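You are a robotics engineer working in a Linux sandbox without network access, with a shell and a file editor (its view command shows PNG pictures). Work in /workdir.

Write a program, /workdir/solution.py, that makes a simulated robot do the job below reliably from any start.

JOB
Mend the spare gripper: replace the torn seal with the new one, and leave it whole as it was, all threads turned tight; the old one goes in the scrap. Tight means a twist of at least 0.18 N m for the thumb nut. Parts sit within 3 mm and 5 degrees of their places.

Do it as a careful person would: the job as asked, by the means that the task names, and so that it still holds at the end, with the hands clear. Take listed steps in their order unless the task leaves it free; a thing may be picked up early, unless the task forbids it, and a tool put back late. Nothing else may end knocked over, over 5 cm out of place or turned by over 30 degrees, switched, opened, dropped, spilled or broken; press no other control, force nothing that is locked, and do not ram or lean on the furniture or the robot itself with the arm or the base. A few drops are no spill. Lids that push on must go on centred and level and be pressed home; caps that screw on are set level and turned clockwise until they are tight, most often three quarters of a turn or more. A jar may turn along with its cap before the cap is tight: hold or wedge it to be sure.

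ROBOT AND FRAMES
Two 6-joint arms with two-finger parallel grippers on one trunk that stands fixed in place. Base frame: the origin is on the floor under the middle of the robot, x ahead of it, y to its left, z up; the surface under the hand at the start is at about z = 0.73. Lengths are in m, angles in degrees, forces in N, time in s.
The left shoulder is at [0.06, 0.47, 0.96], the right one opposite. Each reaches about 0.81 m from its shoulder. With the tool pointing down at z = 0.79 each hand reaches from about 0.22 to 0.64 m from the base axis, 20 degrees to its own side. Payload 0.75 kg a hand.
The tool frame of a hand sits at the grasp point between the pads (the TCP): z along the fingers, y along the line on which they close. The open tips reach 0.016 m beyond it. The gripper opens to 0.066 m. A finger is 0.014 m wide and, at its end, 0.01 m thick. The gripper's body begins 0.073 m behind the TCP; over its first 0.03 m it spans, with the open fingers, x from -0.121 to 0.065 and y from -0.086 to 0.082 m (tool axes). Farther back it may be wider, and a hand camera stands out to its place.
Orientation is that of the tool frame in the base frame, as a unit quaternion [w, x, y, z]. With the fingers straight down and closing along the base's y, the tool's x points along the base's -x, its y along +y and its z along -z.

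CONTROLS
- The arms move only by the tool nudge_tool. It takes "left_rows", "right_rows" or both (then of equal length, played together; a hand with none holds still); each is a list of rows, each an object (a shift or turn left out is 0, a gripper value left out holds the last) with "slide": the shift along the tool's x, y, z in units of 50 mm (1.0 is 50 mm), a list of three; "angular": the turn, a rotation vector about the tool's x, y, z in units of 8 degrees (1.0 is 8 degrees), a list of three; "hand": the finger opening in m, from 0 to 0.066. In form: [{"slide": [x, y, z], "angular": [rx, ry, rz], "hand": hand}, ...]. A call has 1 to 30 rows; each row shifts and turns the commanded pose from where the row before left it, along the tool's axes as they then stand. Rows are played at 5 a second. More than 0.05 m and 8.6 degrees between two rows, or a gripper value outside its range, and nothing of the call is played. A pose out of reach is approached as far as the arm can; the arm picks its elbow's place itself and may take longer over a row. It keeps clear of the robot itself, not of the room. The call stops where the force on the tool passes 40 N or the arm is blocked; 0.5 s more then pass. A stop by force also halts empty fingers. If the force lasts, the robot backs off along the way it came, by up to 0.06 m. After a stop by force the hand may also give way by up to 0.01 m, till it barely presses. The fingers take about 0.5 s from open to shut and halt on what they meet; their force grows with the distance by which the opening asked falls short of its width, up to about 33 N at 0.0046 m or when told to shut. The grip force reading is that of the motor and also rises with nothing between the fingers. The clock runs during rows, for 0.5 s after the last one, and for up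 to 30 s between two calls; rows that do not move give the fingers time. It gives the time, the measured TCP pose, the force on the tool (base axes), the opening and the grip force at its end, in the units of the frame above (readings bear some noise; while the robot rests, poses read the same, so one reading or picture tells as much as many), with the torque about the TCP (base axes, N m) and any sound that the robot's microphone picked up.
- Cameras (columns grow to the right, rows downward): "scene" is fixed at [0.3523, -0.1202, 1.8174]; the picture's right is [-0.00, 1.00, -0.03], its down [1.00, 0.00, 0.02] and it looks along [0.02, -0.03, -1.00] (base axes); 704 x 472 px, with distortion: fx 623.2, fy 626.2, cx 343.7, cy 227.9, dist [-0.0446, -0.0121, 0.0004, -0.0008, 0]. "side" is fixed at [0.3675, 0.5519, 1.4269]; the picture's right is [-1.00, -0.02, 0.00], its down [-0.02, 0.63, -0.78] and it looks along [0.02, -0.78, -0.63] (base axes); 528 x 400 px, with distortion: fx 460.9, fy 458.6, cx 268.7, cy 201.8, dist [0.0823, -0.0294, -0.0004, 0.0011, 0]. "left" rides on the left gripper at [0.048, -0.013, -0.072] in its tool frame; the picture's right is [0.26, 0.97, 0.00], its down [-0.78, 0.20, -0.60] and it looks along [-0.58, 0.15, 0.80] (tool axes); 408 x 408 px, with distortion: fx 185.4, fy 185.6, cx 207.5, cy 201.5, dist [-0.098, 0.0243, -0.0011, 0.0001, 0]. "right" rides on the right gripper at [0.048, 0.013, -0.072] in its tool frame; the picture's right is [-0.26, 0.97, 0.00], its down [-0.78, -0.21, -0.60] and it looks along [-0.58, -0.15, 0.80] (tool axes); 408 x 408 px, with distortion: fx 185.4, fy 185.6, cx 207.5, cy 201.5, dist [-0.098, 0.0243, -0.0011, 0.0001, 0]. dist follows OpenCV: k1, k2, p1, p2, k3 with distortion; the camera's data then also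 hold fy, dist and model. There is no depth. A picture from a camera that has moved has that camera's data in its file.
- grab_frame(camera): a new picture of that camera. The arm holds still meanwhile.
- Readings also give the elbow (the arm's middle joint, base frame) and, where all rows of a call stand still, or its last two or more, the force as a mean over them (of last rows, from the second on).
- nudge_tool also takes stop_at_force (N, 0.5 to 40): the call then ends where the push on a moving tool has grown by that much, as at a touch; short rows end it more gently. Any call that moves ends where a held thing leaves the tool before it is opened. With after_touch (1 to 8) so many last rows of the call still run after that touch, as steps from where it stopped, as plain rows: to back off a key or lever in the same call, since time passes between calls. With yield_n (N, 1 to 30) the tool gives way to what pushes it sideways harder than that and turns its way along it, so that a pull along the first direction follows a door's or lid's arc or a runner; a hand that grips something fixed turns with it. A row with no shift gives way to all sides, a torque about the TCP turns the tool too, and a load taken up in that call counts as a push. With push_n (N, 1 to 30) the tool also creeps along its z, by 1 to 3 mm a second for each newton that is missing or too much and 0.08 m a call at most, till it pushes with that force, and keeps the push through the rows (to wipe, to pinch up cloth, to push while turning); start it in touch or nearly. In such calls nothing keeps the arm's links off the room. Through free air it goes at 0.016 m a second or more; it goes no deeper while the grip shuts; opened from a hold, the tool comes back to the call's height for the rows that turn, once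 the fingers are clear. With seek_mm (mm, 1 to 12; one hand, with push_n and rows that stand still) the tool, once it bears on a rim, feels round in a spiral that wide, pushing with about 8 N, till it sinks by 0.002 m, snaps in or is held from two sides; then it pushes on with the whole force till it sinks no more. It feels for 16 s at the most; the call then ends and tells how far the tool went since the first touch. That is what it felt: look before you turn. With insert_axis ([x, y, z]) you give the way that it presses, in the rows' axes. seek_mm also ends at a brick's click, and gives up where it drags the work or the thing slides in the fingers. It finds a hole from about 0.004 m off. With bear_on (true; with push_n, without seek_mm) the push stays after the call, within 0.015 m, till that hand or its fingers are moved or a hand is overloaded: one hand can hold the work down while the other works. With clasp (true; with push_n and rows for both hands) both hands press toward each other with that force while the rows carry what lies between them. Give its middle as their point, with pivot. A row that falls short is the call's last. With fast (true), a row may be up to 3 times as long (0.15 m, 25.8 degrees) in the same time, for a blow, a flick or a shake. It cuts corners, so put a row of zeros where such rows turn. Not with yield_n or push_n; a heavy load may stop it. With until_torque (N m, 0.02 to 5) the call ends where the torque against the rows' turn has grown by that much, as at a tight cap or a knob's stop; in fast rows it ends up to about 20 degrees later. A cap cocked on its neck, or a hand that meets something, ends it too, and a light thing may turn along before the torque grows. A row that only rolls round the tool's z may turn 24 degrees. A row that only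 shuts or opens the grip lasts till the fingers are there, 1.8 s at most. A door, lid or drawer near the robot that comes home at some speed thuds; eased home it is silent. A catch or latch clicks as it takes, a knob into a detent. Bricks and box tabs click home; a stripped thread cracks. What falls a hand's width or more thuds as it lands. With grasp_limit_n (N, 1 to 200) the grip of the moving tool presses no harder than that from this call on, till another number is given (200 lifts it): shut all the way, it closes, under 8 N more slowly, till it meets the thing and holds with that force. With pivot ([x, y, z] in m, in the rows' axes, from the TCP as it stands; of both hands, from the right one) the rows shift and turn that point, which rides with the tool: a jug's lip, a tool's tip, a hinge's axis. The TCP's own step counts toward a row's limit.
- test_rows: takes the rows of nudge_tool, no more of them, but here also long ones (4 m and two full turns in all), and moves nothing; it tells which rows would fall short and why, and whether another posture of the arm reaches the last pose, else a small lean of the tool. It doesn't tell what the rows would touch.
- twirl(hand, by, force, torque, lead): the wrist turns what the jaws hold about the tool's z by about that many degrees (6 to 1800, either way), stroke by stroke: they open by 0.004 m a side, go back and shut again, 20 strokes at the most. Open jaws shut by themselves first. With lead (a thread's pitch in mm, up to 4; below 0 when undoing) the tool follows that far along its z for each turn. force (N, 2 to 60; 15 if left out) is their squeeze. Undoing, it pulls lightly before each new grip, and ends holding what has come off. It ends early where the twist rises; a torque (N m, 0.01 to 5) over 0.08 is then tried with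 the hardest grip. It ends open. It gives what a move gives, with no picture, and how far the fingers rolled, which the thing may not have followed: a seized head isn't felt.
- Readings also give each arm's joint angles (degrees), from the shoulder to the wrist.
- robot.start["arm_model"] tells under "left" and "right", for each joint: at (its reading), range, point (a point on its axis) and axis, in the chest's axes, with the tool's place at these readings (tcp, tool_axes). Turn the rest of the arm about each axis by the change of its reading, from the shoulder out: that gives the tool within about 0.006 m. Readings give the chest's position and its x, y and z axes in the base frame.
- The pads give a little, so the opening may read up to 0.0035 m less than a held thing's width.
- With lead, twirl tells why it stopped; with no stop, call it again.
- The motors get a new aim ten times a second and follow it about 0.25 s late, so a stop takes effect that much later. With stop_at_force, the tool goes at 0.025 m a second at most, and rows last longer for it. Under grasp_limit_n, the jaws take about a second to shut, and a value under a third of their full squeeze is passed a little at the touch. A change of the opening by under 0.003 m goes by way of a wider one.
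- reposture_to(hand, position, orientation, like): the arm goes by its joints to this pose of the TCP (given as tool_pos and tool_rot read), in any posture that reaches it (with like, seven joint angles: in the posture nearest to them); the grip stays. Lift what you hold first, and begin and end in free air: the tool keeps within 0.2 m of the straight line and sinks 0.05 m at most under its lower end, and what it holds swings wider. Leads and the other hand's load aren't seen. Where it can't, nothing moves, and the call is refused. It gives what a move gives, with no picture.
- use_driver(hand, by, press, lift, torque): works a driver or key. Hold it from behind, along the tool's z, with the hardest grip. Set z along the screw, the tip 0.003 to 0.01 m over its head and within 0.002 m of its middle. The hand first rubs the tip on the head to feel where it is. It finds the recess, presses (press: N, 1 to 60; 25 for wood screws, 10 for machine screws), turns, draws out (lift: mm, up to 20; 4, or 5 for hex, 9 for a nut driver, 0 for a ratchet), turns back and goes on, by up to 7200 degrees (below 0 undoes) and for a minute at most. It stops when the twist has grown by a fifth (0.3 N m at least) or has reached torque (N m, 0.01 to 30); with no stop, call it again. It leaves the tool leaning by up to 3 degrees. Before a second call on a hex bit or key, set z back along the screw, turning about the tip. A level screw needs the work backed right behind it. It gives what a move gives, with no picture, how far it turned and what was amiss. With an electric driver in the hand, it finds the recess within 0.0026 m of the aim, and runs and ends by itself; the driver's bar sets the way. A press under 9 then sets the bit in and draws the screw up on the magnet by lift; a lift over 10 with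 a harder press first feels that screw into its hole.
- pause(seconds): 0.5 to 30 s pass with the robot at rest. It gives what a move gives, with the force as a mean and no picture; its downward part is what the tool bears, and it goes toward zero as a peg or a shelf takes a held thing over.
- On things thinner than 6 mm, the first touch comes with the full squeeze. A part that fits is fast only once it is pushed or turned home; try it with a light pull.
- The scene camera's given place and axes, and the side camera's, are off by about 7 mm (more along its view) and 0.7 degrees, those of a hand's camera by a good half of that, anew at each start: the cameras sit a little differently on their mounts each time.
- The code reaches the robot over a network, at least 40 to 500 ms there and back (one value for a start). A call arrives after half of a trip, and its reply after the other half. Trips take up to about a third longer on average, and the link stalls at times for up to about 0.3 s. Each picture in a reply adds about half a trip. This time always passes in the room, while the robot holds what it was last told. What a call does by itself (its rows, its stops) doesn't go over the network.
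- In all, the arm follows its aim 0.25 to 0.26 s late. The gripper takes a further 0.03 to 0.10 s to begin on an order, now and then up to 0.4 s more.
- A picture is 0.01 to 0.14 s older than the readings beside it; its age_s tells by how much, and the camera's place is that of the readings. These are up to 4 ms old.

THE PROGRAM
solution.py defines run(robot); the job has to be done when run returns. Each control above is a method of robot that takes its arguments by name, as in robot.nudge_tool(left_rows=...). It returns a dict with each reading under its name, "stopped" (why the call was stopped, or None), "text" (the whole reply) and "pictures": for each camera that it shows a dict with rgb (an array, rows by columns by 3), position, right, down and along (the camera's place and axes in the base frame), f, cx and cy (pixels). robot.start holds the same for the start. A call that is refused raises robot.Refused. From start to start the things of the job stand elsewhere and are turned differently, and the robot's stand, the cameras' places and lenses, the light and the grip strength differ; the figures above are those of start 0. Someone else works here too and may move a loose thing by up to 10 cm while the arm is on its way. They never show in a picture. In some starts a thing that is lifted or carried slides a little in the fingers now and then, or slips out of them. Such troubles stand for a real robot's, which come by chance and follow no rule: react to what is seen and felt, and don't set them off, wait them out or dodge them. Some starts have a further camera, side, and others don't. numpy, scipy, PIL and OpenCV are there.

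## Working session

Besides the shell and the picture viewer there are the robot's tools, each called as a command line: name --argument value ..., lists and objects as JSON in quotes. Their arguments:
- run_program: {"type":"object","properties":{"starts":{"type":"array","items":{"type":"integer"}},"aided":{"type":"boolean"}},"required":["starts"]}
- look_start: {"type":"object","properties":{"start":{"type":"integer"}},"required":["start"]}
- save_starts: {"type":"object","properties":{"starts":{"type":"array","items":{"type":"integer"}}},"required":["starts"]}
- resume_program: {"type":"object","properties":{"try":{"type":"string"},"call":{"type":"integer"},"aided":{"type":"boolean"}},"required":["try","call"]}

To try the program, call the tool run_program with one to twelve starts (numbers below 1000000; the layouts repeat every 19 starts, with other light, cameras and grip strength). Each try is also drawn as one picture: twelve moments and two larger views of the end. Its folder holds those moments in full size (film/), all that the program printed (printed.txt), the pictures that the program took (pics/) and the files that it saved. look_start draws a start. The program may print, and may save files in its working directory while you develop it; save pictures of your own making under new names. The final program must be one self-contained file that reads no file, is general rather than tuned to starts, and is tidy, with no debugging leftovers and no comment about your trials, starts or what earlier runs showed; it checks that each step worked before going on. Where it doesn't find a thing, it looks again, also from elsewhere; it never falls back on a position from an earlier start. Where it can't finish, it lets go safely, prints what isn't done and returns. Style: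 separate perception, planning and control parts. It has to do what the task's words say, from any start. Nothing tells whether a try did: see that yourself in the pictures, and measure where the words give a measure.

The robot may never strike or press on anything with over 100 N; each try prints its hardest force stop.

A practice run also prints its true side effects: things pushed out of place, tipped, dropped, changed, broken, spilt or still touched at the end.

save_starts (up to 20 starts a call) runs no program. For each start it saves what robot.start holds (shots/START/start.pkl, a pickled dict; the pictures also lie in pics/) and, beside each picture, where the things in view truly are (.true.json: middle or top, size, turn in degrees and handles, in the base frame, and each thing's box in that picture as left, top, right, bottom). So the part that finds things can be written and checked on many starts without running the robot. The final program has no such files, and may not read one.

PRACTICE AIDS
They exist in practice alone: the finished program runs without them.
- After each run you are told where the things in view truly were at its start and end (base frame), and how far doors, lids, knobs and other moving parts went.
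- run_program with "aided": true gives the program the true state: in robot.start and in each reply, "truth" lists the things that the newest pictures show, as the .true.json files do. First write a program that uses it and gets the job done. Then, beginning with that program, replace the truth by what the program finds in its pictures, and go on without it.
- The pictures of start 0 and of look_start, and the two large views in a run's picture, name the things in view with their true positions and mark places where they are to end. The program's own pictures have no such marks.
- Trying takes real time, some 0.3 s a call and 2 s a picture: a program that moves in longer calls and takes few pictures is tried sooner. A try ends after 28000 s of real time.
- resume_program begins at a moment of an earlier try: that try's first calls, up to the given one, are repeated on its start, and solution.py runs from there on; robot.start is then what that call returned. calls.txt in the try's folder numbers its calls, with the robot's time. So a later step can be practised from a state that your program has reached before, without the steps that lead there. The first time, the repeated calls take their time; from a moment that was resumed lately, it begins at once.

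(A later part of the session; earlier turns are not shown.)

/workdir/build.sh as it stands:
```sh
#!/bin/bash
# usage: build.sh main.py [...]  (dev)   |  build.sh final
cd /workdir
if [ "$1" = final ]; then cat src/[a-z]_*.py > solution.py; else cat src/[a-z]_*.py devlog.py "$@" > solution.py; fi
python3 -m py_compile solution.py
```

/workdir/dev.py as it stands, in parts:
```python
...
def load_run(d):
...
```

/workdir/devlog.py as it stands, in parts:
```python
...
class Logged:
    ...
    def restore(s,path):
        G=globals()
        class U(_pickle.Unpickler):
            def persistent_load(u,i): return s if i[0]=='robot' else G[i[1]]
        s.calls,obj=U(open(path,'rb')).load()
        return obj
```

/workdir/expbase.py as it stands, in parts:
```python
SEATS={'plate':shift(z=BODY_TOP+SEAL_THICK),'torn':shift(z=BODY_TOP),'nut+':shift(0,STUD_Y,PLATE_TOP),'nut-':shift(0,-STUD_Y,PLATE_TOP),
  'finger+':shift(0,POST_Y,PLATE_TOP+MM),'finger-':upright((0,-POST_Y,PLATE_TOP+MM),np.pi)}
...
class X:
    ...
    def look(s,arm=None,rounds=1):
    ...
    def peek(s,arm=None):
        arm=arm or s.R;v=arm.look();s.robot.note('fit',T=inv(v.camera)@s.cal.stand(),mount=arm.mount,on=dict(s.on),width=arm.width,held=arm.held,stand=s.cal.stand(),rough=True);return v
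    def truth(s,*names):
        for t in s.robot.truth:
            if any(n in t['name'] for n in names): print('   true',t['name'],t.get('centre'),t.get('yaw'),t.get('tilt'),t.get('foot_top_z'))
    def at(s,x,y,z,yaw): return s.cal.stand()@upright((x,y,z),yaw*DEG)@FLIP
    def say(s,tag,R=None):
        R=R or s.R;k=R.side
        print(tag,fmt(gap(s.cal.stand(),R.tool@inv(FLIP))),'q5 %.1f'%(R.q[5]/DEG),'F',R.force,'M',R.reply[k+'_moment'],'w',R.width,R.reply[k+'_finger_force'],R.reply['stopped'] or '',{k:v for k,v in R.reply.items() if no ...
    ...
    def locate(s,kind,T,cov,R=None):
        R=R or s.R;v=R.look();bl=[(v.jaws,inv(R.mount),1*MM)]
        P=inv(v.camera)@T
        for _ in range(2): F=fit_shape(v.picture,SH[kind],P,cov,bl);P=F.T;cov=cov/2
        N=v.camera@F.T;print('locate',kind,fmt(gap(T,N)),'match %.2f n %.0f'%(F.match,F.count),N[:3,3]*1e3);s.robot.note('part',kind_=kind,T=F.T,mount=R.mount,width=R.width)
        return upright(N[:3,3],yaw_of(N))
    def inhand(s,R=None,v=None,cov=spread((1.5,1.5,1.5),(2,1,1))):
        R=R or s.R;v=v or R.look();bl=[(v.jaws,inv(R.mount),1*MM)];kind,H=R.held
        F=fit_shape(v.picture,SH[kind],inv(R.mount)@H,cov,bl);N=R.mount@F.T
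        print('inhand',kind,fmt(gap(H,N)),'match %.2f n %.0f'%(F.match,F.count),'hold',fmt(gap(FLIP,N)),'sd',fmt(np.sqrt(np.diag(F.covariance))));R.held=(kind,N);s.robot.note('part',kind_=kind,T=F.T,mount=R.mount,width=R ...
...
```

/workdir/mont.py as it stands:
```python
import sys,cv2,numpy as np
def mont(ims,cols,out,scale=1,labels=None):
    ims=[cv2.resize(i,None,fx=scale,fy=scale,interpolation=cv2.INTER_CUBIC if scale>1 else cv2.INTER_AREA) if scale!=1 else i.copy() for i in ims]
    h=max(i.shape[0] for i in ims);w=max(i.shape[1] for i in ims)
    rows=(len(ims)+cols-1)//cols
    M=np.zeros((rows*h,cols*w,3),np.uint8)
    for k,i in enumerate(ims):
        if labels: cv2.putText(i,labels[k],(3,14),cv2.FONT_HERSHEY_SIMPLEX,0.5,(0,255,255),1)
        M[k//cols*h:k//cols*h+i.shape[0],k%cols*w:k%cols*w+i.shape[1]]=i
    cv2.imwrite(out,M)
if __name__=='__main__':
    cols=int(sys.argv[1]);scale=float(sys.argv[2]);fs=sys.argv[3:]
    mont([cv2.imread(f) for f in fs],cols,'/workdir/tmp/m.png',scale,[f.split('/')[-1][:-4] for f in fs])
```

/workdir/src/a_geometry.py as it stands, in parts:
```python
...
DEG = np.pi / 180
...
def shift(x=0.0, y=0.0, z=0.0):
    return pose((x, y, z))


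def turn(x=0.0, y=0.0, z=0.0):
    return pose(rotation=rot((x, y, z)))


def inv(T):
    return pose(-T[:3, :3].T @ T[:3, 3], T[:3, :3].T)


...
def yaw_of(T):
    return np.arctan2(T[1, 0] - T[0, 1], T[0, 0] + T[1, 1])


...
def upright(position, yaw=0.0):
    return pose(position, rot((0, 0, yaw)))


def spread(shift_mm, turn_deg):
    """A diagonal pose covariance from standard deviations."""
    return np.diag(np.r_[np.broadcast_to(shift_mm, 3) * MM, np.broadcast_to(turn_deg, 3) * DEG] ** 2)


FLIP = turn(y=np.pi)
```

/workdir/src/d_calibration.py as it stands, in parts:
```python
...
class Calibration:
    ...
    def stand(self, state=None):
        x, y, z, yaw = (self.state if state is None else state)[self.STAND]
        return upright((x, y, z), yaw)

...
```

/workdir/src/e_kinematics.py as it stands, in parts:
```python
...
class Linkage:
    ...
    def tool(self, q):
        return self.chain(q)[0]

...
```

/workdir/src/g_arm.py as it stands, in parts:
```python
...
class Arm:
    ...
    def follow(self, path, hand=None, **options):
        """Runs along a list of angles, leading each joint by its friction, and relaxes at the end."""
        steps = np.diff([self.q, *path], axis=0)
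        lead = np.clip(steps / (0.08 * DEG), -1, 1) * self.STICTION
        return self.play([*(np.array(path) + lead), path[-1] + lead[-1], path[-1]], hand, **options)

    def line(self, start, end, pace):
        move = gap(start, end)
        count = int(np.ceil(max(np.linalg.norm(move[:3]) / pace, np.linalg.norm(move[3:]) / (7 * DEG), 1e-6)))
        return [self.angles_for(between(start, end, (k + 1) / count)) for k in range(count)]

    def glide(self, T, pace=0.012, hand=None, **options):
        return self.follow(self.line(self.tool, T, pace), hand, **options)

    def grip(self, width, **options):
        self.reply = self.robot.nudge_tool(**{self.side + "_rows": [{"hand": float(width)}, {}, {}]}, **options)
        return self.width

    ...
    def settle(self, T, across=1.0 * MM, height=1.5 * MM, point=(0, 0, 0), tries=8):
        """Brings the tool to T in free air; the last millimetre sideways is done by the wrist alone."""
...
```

```bash
cd /workdir && cat > t1.py <<'E'
from dev import *
log=load_run('runs/009_start0')
for i,(name,kw,r) in enumerate(log):
    if name=='nudge_tool' and (i<45 or r['stopped'] or 'heard' in r or 75<i<100):
        print(i,len(kw.get('right_rows',[])),r['time'],r['right_tool_pos'],r['right_joint angles'],r['right_gripper_width'],r['right_wrist_force'],r['stopped'],r.get('heard'),[k for k in r if not k.startswith(('left','right','chest')) and k not in('time','text','stopped','pictures','truth','stops so far')])
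E
python3 t1.py | cut -c1-330
```

```text
1 8 446.5 [0.3699, 0.0228, 0.9596] [57.2, 58.0, 0.0, 14.3, 1.9, 104.8, -29.0] 0.0662 [-2.0, -3.1, 0.7] None None []
2 10 449.1 [0.3878, 0.0419, 0.7991] [56.7, 68.1, 0.0, 25.3, 2.1, 84.4, -28.3] 0.0662 [4.4, 7.4, -0.2] None None []
5 6 450.5 [0.3939, 0.0492, 0.8022] [56.7, 70.6, 0.0, 19.8, 1.8, 85.4, -26.3] 0.0662 [-4.3, -6.7, 0.6] None None []
8 3 452.1 [0.3923, 0.0467, 0.7891] [56.7, 70.8, 0.0, 21.8, 1.7, 84.0, -26.3] 0.0662 [-1.0, -1.8, -0.6] None None []
9 3 453.4 [0.3797, 0.0333, 0.7859] [56.7, 63.0, 0.0, 38.1, 2.8, 76.8, -30.8] 0.0662 [-2.5, -2.7, 0.3] None None []
10 3 454.8 [0.3764, 0.0285, 0.7784] [56.4, 63.1, 0.0, 39.5, 3.6, 76.7, -33.2] 0.0662 [4.4, 6.8, -1.6] None None []
11 3 456.0 [0.374, 0.0249, 0.7751] [56.3, 63.1, 0.0, 40.1, 3.9, 77.0, -34.5] 0.0662 [1.1, 3.2, -1.7] None None []
12 3 457.2 [0.3757, 0.0254, 0.7788] [56.3, 63.0, 0.0, 39.4, 3.6, 77.6, -34.9] 0.0662 [-0.9, -1.0, -0.2] None None []
13 3 458.5 [0.3757, 0.0232, 0.7745] [56.1, 63.0, 0.0, 40.3, 3.9, 77.0, -35.3] 0.0662 [3.4, 5.4, -1.4] None None []
14 3 459.7 [0.3757, 0.022, 0.7729] [56.1, 63.0, 0.0, 40.6, 3.7, 76.7, -35.7] 0.0662 [5.4, 7.8, -1.8] None None []
15 3 460.9 [0.3771, 0.0248, 0.7796] [56.1, 63.0, 0.0, 39.4, 3.8, 77.6, -35.6] 0.0662 [5.5, 7.5, -1.5] None None []
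16 6 462.8 [0.3765, 0.0239, 0.7717] [56.1, 63.3, 0.0, 40.2, 3.8, 76.5, -35.7] 0.0662 [-4.1, -6.8, -0.2] None None []
17 3 464.1 [0.3775, 0.0243, 0.7716] [56.1, 63.7, 0.0, 39.5, 3.7, 76.9, -35.6] 0.0662 [-2.8, -5.6, -0.4] None None []
18 3 465.3 [0.3764, 0.024, 0.7667] [56.1, 63.9, 0.0, 40.1, 3.8, 76.1, -35.6] 0.0662 [-1.5, -1.9, 0.3] None None []
19 3 466.5 [0.377, 0.0251, 0.7653] [56.1, 64.5, 0.0, 39.1, 3.8, 76.4, -35.6] 0.0662 [3.5, 5.4, 0.3] None None []
20 3 467.8 [0.3748, 0.022, 0.7605] [56.1, 64.5, 0.0, 40.1, 3.8, 76.2, -35.9] 0.0662 [-3.9, -4.5, -1.9] None None []
21 3 469.0 [0.376, 0.0231, 0.7632] [56.1, 64.4, 0.0, 39.8, 3.7, 76.4, -35.4] 0.0662 [1.3, 1.0, -1.1] None None []
22 3 470.4 [0.3759, 0.0229, 0.7635] [56.1, 64.2, 0.0, 40.0, 3.8, 76.3, -35.4] 0.0535 [-3.4, -5.0, -0.4] None None []
23 6 472.6 [0.3748, 0.0225, 0.79] [56.2, 61.2, 0.0, 40.9, 3.7, 78.1, -35.7] 0.0001 [5.1, 6.3, -0.9] stopped in row 6 (right hand): the held thing left the tool; the commanded pose is now the measured one None ['stopped in row 6 (right hand)']
26 10 475.8 [0.3613, -0.0028, 0.9664] [55.4, 55.9, 0.0, 17.3, 5.2, 110.6, -45.6] 0.0001 [0.6, -0.4, 1.5] None None []
27 8 478.0 [0.3846, -0.1517, 0.9546] [41.9, 23.2, 0.0, 78.3, 5.9, 82.3, -51.9] 0.0001 [-1.4, -0.6, -1.2] None None []
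28 6 479.9 [0.3186, -0.1576, 0.9065] [47.7, 16.7, 0.0, 98.0, 5.9, 68.5, -46.7] 0.0001 [0.1, 1.5, -1.2] None None []
32 11 483.2 [0.4476, -0.1456, 0.9091] [37.9, 36.4, 0.0, 64.9, 5.2, 83.1, -56.9] 0.0001 [1.9, 1.3, -0.3] None None []
36 5 485.3 [0.3816, -0.1514, 0.909] [42.6, 25.9, 0.0, 82.8, 5.0, 76.0, -52.6] 0.0001 [1.7, 1.6, -1.1] None None []
37 13 488.5 [0.3807, -0.1546, 0.8923] [42.4, 26.7, 0.0, 85.0, 5.1, 73.4, -52.6] 0.0001 [-2.1, -2.3, -0.3] None None []
38 3 489.8 [0.3808, -0.1533, 0.8934] [42.5, 26.8, 0.0, 84.6, 4.9, 73.6, -52.3] 0.0001 [-0.5, -0.3, -0.8] None None []
39 3 491.0 [0.3974, -0.1388, 0.8971] [42.8, 29.3, 0.0, 79.4, 4.1, 74.4, -47.7] 0.0001 [0.6, 0.7, 0.2] None None []
40 3 492.2 [0.4031, -0.132, 0.8998] [43.0, 30.2, 0.0, 77.2, 3.9, 74.7, -44.9] 0.0001 [0.0, 0.3, 0.1] None None []
41 3 493.4 [0.4062, -0.1287, 0.9015] [43.2, 30.7, 0.0, 76.1, 3.4, 75.0, -43.5] 0.0001 [-2.3, -3.3, -1.4] None None []
42 3 494.7 [0.4082, -0.128, 0.9028] [43.2, 31.0, 0.0, 75.3, 3.4, 75.3, -43.3] 0.0001 [-3.4, -3.3, -0.5] None None []
43 3 495.9 [0.41, -0.1266, 0.9029] [43.2, 31.2, 0.0, 74.9, 3.2, 75.2, -42.7] 0.0001 [-4.6, -3.3, -1.1] None None []
44 3 497.1 [0.4114, -0.1242, 0.9022] [43.2, 31.2, 0.0, 75.0, 3.5, 74.2, -42.8] 0.0001 [-0.1, 0.6, -1.2] None None []
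76 3 531.4 [0.337, -0.5202, 0.7609] [-11.4, 17.5, 0.0, 135.7, 3.6, 27.1, -5.6] 0.0661 [1.0, 0.0, -1.5] None None []
77 6 533.5 [0.3344, -0.5193, 0.7467] [-11.4, 20.4, 0.0, 135.6, 4.0, 25.0, -5.5] 0.0661 [-0.5, -0.7, -1.2] None None []
78 3 534.7 [0.337, -0.52, 0.7485] [-11.4, 20.0, 0.0, 135.6, 3.9, 24.8, -5.3] 0.0661 [-1.4, 1.4, 0.8] None None []
79 3 536.1 [0.3372, -0.52, 0.7485] [-11.4, 20.0, 0.0, 135.6, 3.8, 24.8, -5.2] 0.0557 [-0.6, -0.1, 3.5] None None []
80 6 537.9 [0.3368, -0.5196, 0.7768] [-11.5, 14.3, 0.0, 135.6, 3.6, 30.4, -4.8] 0.0557 [2.3, -0.7, -2.8] None None []
83 9 540.7 [0.3372, -0.5229, 0.9691] [-12.3, -11.2, 0.0, 120.1, 2.2, 71.7, -4.1] 0.0557 [-0.3, -0.3, -3.7] None None []
84 16 542.7 [0.3648, -0.3997, 0.9659] [12.4, -5.0, 0.0, 114.2, 0.9, 71.9, -8.2] 0.0 [4.4, 0.6, 0.4] stopped in row 7 (right hand): the held thing left the tool; the commanded pose is now the measured one None ['stopped in row 7 (right hand)']
85 16 546.5 [0.3626, -0.1413, 0.919] [47.2, 21.2, 0.0, 88.1, 0.5, 70.9, -34.7] 0.0 [-3.0, -2.9, -0.8] None thud ['heard']
89 8 549.2 [0.4889, -0.1449, 0.9181] [37.1, 41.0, 0.0, 54.7, 0.3, 84.9, -43.6] 0.0 [1.3, 1.0, -0.1] None None []
93 6 551.4 [0.4279, -0.1401, 0.919] [42.0, 31.0, 0.0, 72.1, -0.4, 78.0, -36.3] 0.0 [1.2, 0.7, -0.2] None None []
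94 7 553.5 [0.4284, -0.1423, 0.9035] [41.9, 31.7, 0.0, 74.0, -0.6, 75.5, -36.4] 0.0 [-1.1, -0.7, -1.0] None None []
95 3 554.7 [0.4283, -0.1413, 0.9044] [41.9, 31.6, 0.0, 73.9, -0.3, 75.5, -36.4] 0.0 [2.3, 3.0, 0.1] None None []
96 3 556.0 [0.4244, -0.138, 0.9047] [41.9, 31.6, 0.0, 73.9, 1.1, 75.7, -37.6] 0.0 [1.5, 0.2, -1.9] None None []
97 3 557.2 [0.4216, -0.1351, 0.9051] [42.0, 31.6, 0.0, 73.9, 2.1, 75.8, -38.3] 0.0 [2.4, 2.2, 0.3] None None []
98 3 558.4 [0.4202, -0.1344, 0.9046] [42.0, 31.5, 0.0, 74.1, 2.5, 75.7, -38.6] 0.0 [0.2, 0.0, -1.8] None None []
99 3 559.8 [0.4203, -0.133, 0.9059] [42.0, 31.5, 0.0, 74.0, 2.8, 75.5, -38.8] 0.0 [0.9, 1.0, -0.9] None None []
129 3 589.4 [0.39, -0.319, 0.7715] [23.3, 24.4, 0.0, 118.0, 3.7, 37.3, 30.7] 0.0398 [-1.6, 0.0, 7.5] stopped in row 3 (right hand): the force on the tool passed its limit at 43 N (the readings are from after the stop); the commanded pose is now the measured one None ['stopped in row 3 (right hand)']
130 7 590.7 [0.3912, -0.3188, 0.7717] [23.3, 24.4, 0.0, 118.0, 3.9, 36.9, 30.8] 0.0402 [0.0, -0.3, 6.8] stopped in row 4 (right hand): the force on the tool passed its limit at 48 N (the readings are from after the stop); the commanded pose is now the measured one None ['stopped in row 4 (right hand)']
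131 3 591.7 [0.3928, -0.3182, 0.7717] [23.3, 24.4, 0.0, 117.9, 3.7, 36.6, 30.4] 0.04 [-0.5, -0.6, 6.7] stopped in row 3 (right hand): the force on the tool passed its limit at 52 N (the readings are from after the stop); the commanded pose is now the measured one None ['stopped in row 3 (right hand)']
```

View /workdir/runs/009_start0/film.png

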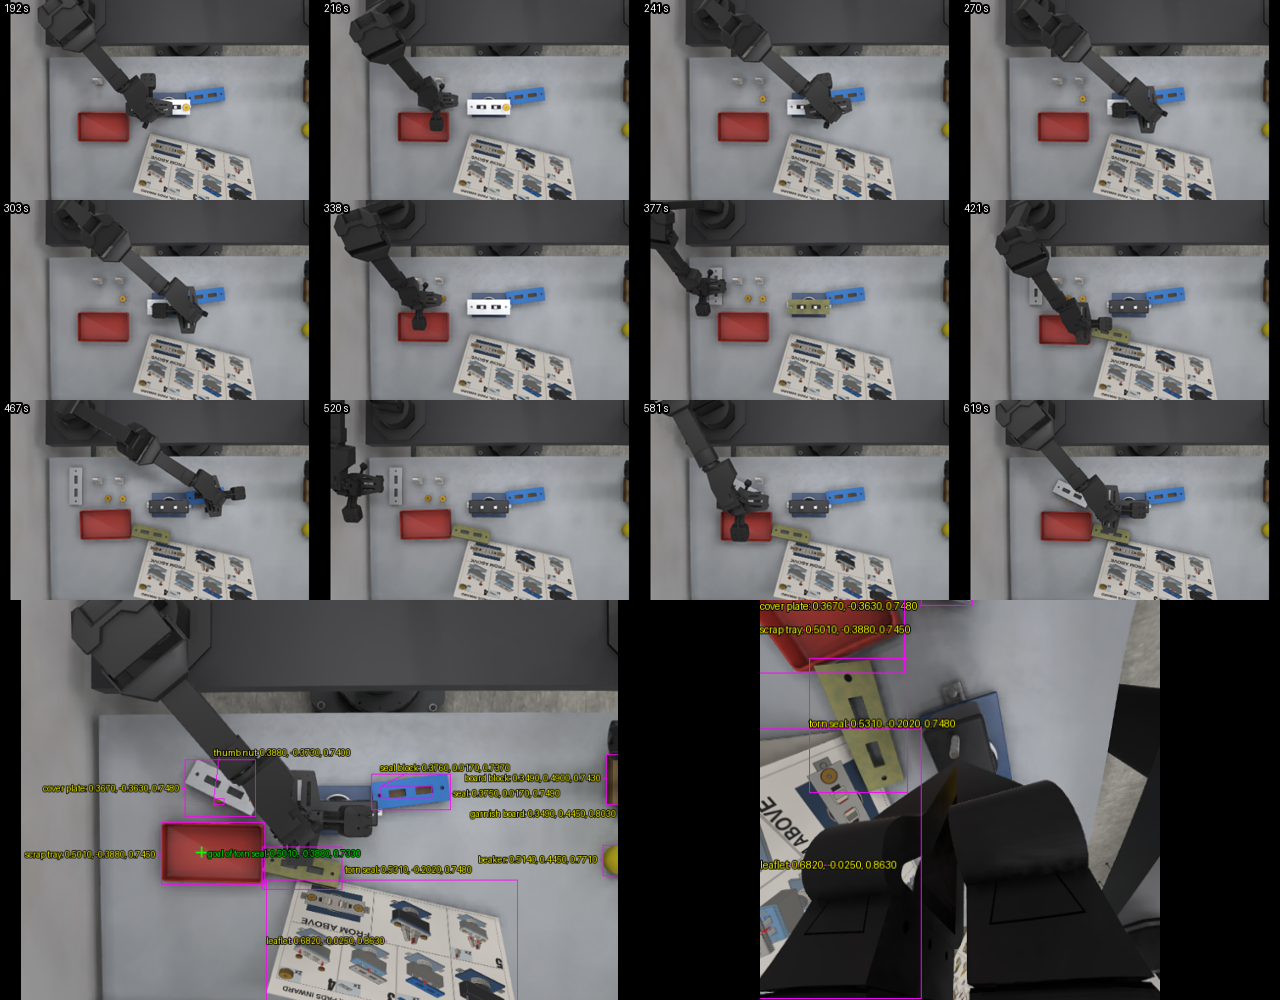

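```bash
cd /workdir && ls runs/009*/pics | grep png | tr '\n' ' '; sed -n 245,280p runs/009*/calls.txt | tr '\n' ';'; echo; sed -n 245,280p runs/008*/calls.txt | tr '\n' ';'; head -3 runs/009*/calls.txt; cat > t1.py <<'E'
from dev import *
log=load_run('runs/009_start0')
fs=[r['pictures']['right']['file'] for n,kw,r in log if n=='grab_frame']
l8=[f'runs/008_start0/pics/{k}_right' for k in (255,263,290,299)]
mont([cv2.imread(f+'.png') for f in l8+fs[:3]+fs[11:16]],4,'tmp/m.png',1.2,[f[-22:] for f in l8+fs[:3]+fs[11:16]])
E
python3 t1.py
```

```text
322_right.png 325_right.png 327_right.png 345_right.png 349_right.png 351_right.png 363_right.png 365_right.png 367_right.png 369_right.png 371_right.png 374_right.png 379_right.png 381_right.png 391_right.png 395_right.png 398_right.png 407_right.png 409_right.png 411_right.png 413_right.png 415_right.png 418_right.png 423_right.png 425_right.png 433_right.png 436_right.png 438_right.png 440_right.png 450_right.png 452_right.png 454_right.png 245 402.0 s nudge_tool;246 402.1 s grab_frame;247 403.8 s nudge_tool;248 403.9 s grab_frame;249 406.0 s nudge_tool;250 406.1 s grab_frame;251 408.8 s nudge_tool;252 409.0 s grab_frame;253 411.9 s nudge_tool;254 412.0 s grab_frame;255 415.4 s nudge_tool;256 415.5 s grab_frame;257 417.9 s nudge_tool;258 420.9 s nudge_tool;259 421.0 s grab_frame;260 422.5 s nudge_tool;261 424.1 s nudge_tool;262 426.8 s nudge_tool;263 426.9 s grab_frame;264 429.1 s nudge_tool;265 432.8 s nudge_tool;266 432.8 s grab_frame;267 434.7 s nudge_tool;268 434.8 s grab_frame;269 436.9 s nudge_tool;270 437.0 s grab_frame;271 440.9 s nudge_tool;272 441.0 s grab_frame;273 443.1 s nudge_tool;274 443.2 s grab_frame;275 444.9 s nudge_tool;276 445.0 s grab_frame;277 446.5 s nudge_tool;278 449.1 s nudge_tool;279 449.2 s grab_frame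;280 450.5 s nudge_tool;
245 402.9 s nudge_tool;246 403.0 s grab_frame;247 404.7 s nudge_tool;248 404.8 s grab_frame;249 406.9 s nudge_tool;250 407.0 s grab_frame;251 409.8 s nudge_tool;252 409.9 s grab_frame;253 412.9 s nudge_tool;254 413.0 s grab_frame;255 416.1 s nudge_tool;256 416.3 s grab_frame;257 419.4 s nudge_tool;258 422.5 s nudge_tool;259 422.6 s grab_frame;260 424.9 s nudge_tool;261 426.3 s nudge_tool;262 429.0 s nudge_tool;263 429.1 s grab_frame;264 431.2 s nudge_tool;265 434.9 s nudge_tool;266 435.0 s grab_frame;267 436.9 s nudge_tool;268 437.0 s grab_frame;269 439.1 s nudge_tool;270 439.2 s grab_frame;271 443.1 s nudge_tool;272 443.2 s grab_frame;273 445.2 s nudge_tool;274 445.4 s grab_frame;275 447.0 s nudge_tool;276 447.1 s grab_frame;1 3.2 s nudge_tool
2 5.6 s nudge_tool
3 5.7 s grab_frame
```

View /workdir/tmp/m.png

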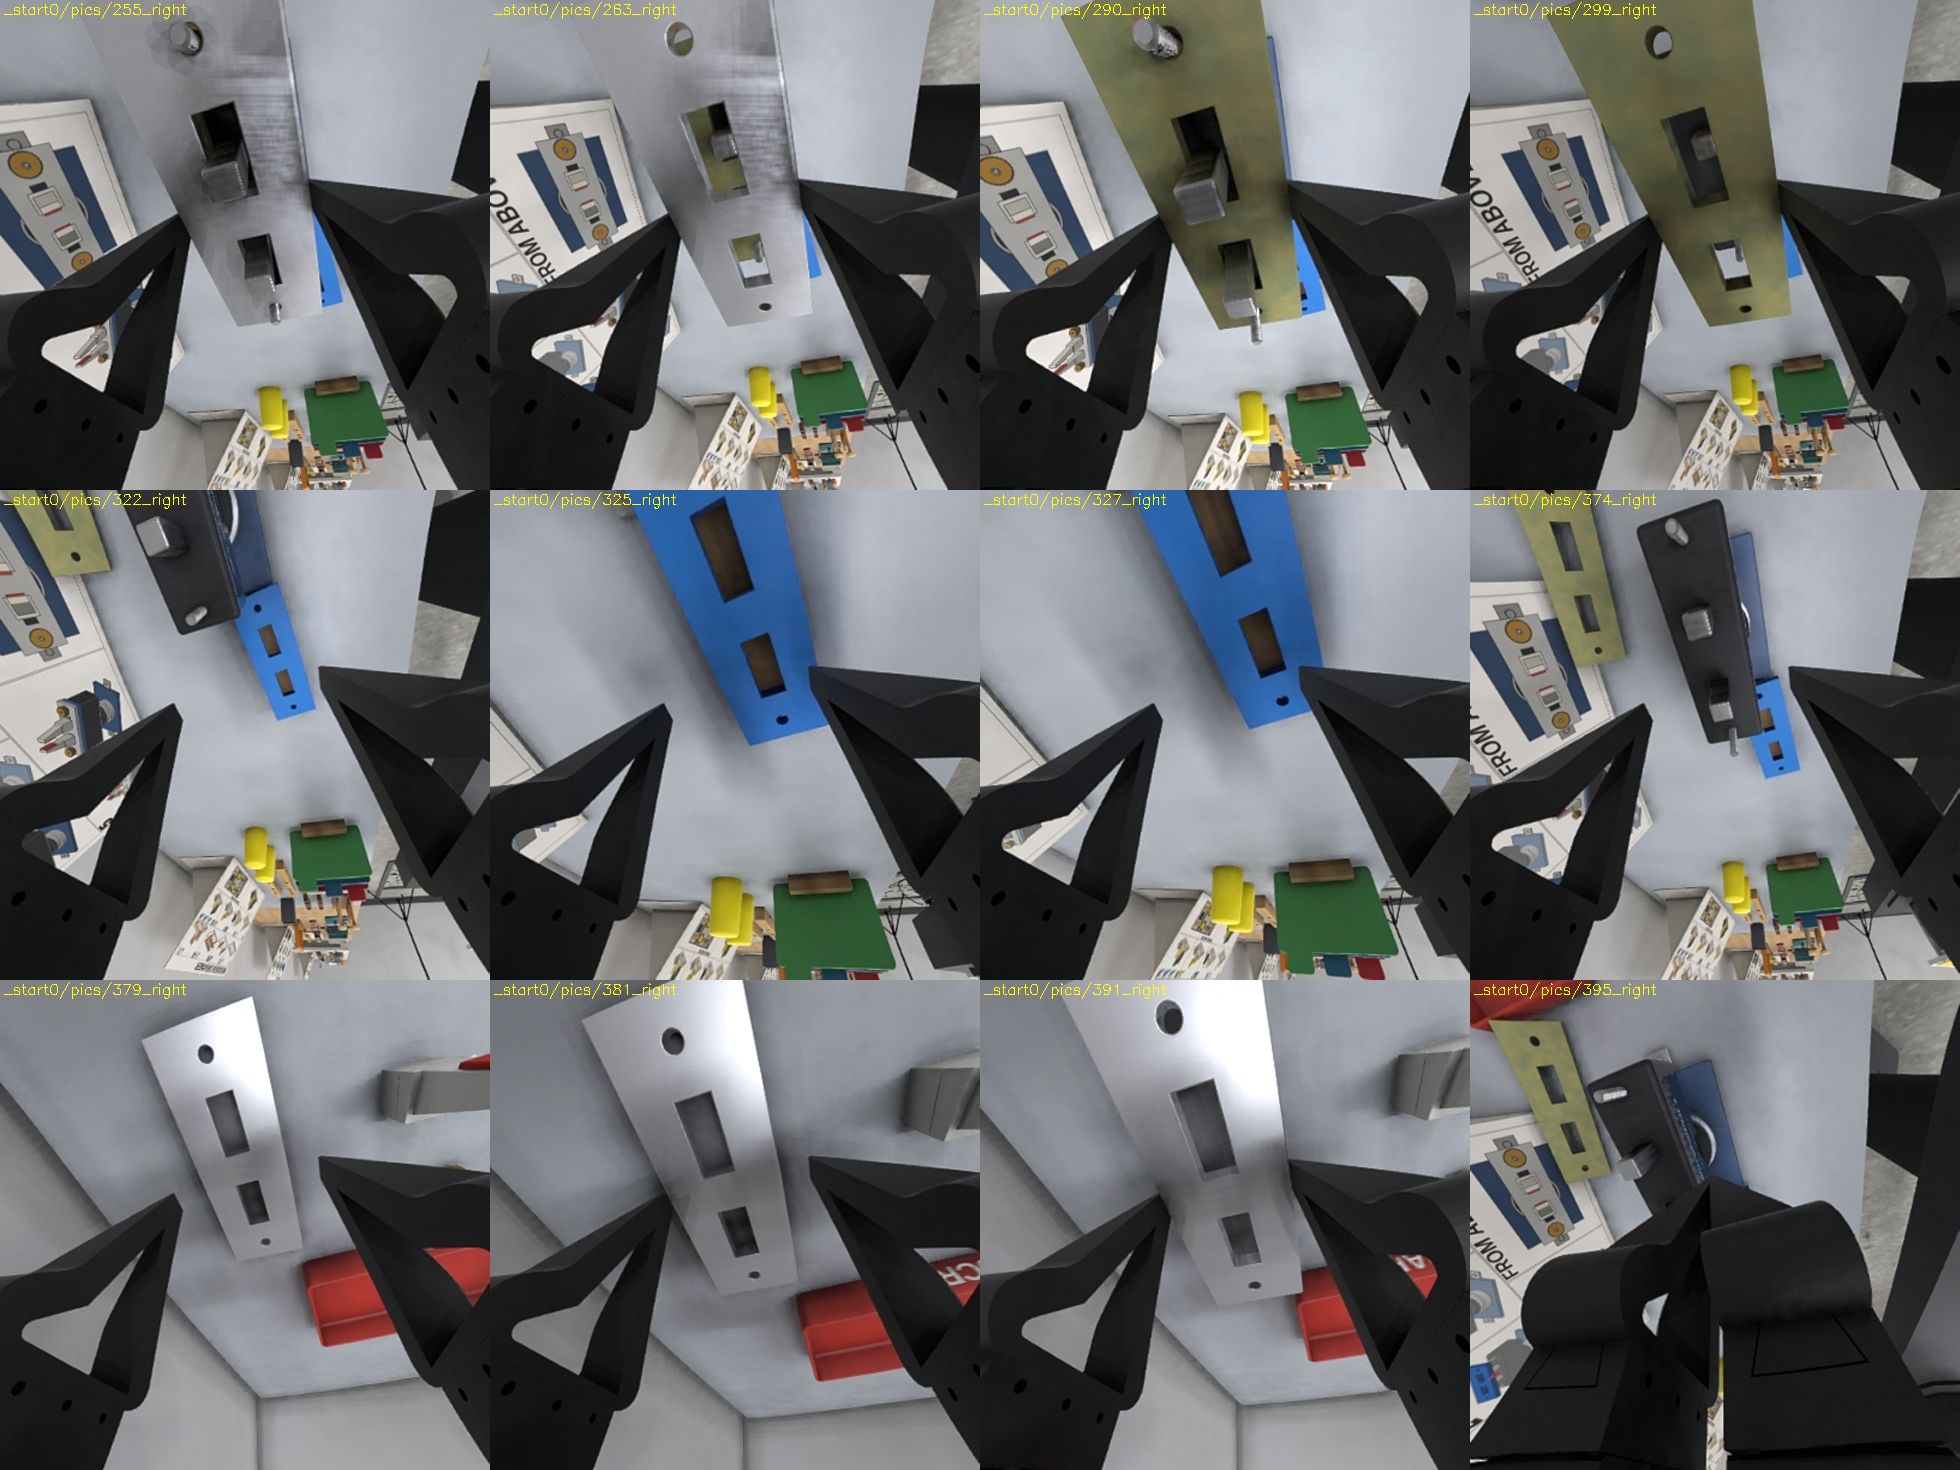

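```bash
cd /workdir && cat > exp3.py <<'E'
def main(robot):
    s=robot.restore('/workdir/runs/008_start0/ck_plate.pkl');R,at=s.R,s.at
    def W(x,y,z,yaw): return upright((x,y,.73+z),yaw*DEG)@FLIP
    s.look()
    G=at(0,0,.136,90);R.glide(shift(z=.02)@G,.01);R.settle(shift(z=.02)@G);R.glide(G,.005);R.settle(G);s.say('at plate')
    R.grip(0);s.say('shut')
    R.held=('plate',inv(R.tool)@s.cal.stand()@SEATS['plate']);del s.on['plate'];s.inhand()
    R.glide(at(0,0,.2,90),.005);s.say('lift');s.inhand();s.truth('plate','torn')
    R.glide(W(.34,-.52,.2,0),.03);s.inhand();R.glide(W(.34,-.52,.03,0),.02);s.inhand()
    for depth in (None,.019,.017,.015,.012):
        if depth:
            T=s.locate('plate',upright(T[:3,3],yaw_of(T)),spread(4,(1,1,3)));G=T@upright((0,0,depth),-90*DEG)@FLIP
            R.glide(shift(z=.012)@G,.005);R.settle(shift(z=.012)@G,tries=3);R.glide(G,.003);s.say('at %.3f'%depth);R.grip(0);s.say('shut');R.held=('plate',inv(R.tool)@T);s.inhand()
        for k in range(4):
            stop=R.follow(R.line(R.tool,W(.30,-.53,.05,10),.02)+R.line(W(.30,-.53,.05,10),W(.36,-.52,.03,-10),.02)+R.line(W(.36,-.52,.03,-10),W(.30,-.53,.05,10),.02)+R.line(W(.30,-.53,.05,10),W(.34,-.52,.03,0),.02))
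            s.say('moved')
            if stop: break
            s.inhand()
        if not stop: R.glide(W(.34,-.52,.014,0),.004);s.say('down')
        T=R.tool@R.held[1];T[2,3]=.73
        R.grip(.066);R.held=None;R.glide(W(.34,-.52,.06,0),.01);s.peek();s.truth('plate')
        t=[t for t in robot.truth if t['name']=='cover plate'][0];T=upright((*t['centre'][:2],.73),(t['yaw']-90)*DEG)
        if np.sin(yaw_of(T))<0: T=T@turn(z=np.pi)
E
./build.sh expbase.py exp3.py
```

```text
(no output)
```

resume_program --try "runs/008_start0" --call 208 --aided true

```text
start 0: the program ran to its end; ended at 518 s after 102 calls; force stops 0; side effects: none; picture: runs/010_start0/film.png
truly, at the start (base frame, m): seal middle [0.376, 0.017, 0.749], turned -83.0 degrees; cover plate middle [0.414, -0.13, 0.856], turned -90.0 degrees; thumb nut middle [0.414, -0.067, 0.869], turned -90.0 degrees; gripper finger middle [0.414, -0.107, 0.901], turned -90.0 degrees; thumb nut middle [0.414, -0.193, 0.869], turned -90.0 degrees; gripper finger middle [0.414, -0.153, 0.901], turned 90.0 degrees; torn seal middle [0.414, -0.13, 0.847], turned -90.0 degrees; scrap top [0.504, -0.4, 0.733], turned -90.0 degrees; seal block middle [0.376, 0.017, 0.737], turned -83.0 degrees
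truly, at the end (base frame, m): seal middle [0.376, 0.017, 0.749], turned -83.0 degrees; cover plate middle [0.334, -0.522, 0.734], turned 180.0 degrees; thumb nut middle [0.387, -0.382, 0.738], turned 144.0 degrees; gripper finger middle [0.315, -0.327, 0.769], turned 180.0 degrees; thumb nut middle [0.389, -0.32, 0.738], turned -95.0 degrees; gripper finger middle [0.316, -0.417, 0.769], turned 179.0 degrees; torn seal middle [0.414, -0.13, 0.847], turned -90.0 degrees; scrap top [0.504, -0.4, 0.733], turned -90.0 degrees; scrap tray middle [0.504, -0.4, 0.745], turned -90.0 degrees; garnish board middle [0.349, 0.445, 0.803], turned 0.0 degrees; garnish board middle [0.349, 0.49, 0.803], turned 0.0 degrees; garnish board middle [0.349, 0.535, 0.803], turned 0.0 degrees; board block middle [0.349, 0.49, 0.743], turned -90.0 degrees; beaker middle [0.514, 0.445, 0.771], turned 90.0 degrees; beaker middle [0.514, 0.545, 0.771], turned 90.0 degrees; seal block middle [0.376, 0.017, 0.737], turned -83.0 degrees
0.1]
moved [ -78.8 -389.2   26.9 |   0.0   0.6  -0.3] q5 -5.5 F [-1.4  0.7 -1.8] M [0.03, -0.12, -0.07] w 0.0554 32.9  {'time': 476.7}
inhand plate [  -0.0    0.0    0.0 |   0.0  -0.0   0.0] match 0.97 n 299 hold [  -0.3   -0.0  -15.6 |   0.1   0.0  89.4] sd [   0.1    0.1    0.1 |   0.1   0.3   0.1]
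moved [ -83.6 -389.5   27.6 |   0.2   0.7   0.7] q5 -7.1 F [ 3.3  0.2 -4.7] M [0.0, -0.15, -0.05] w 0.0001 26.1 stopped in row 16 (right hand): the held thing left the tool; the commanded pose is now the measured one {'time': 480.8}
   true cover plate [0.317, -0.524, 0.734] -177.0 0 [0.73, 0.739]
locate plate [   0.8   -3.7   -1.1 |   0.1  -0.1   0.8] match 1.00 n 300 [ 320.7  -522.99  728.89]
at 0.012 [ -96.3 -393.4   14.8 |  -0.0  -0.0   3.6] q5 -11.1 F [-1.7  1.1  8.2] M [0.39, -0.07, 0.06] w 0.066 0.1  {'time': 493.6}
shut [ -95.8 -392.2   14.6 |   0.1  -0.1   3.7] q5 -11.5 F [0.2 0.2 8.4] M [-0.25, 0.32, 0.1] w 0.0553 32.6  {'time': 495.0}
inhand plate [   0.1    0.1   -0.3 |   0.0  -0.0   0.0] match 0.99 n 298 hold [  -0.5   -0.0  -15.9 |   0.1   0.2  89.7] sd [   0.1    0.1    0.1 |   0.1   0.3   0.1]
moved [ -76.6 -390.1   30.8 |  -0.0   0.2  -0.1] q5 -5.9 F [ 1.9  0.6 -3.9] M [-0.02, 0.14, 0.02] w 0.0553 33.0  {'time': 499.2}
inhand plate [   0.0    0.0    0.1 |  -0.0  -0.4   0.0] match 0.97 n 298 hold [  -0.5    0.0  -15.8 |   0.3  -0.1  89.7] sd [   0.1    0.1    0.1 |   0.1   0.3   0.1]
moved [ -79.5 -390.4   30.1 |   0.0   0.5  -0.3] q5 -5.7 F [-1.2 -0.2 -3.5] M [-0.05, -0.12, 0.05] w 0.0553 33.2  {'time': 503.4}
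inhand plate [   0.0    0.0    0.0 |   0.0  -0.1   0.0] match 0.96 n 298 hold [  -0.5    0.0  -15.8 |   0.4  -0.2  89.7] sd [   0.1    0.1    0.1 |   0.1   0.3   0.1]
moved [ -77.9 -390.6   30.2 |  -0.1   0.2  -0.4] q5 -5.5 F [-1.3 -0.3 -1.6] M [0.02, -0.03, -0.03] w 0.0553 32.6  {'time': 507.7}
inhand plate [  -0.0    0.0   -0.0 |  -0.0   0.0   0.0] match 0.98 n 298 hold [  -0.6    0.0  -15.8 |   0.4  -0.1  89.7] sd [   0.1    0.1    0.1 |   0.1   0.3   0.1]
moved [ -80.6 -389.8   29.8 |   0.0   0.6   0.0] q5 -6.0 F [-2.   1.  -3.2] M [-0.02, -0.09, 0.0] w 0.0553 33.4  {'time': 511.8}
inhand plate [   0.0    0.0    0.0 |  -0.0   0.0   0.0] match 0.97 n 298 hold [  -0.6    0.0  -15.8 |   0.4  -0.1  89.7] sd [   0.1    0.1    0.1 |   0.1   0.3   0.1]
down [ -79.0 -390.5   15.1 |  -0.0   0.3  -0.0] q5 -6.0 F [ 0.6  0.3 -0.8] M [0.08, 0.01, 0.0] w 0.0553 33.2  {'time': 514.1}
   true cover plate [0.334, -0.522, 0.734] 180.0 0 [0.73, 0.739]
```

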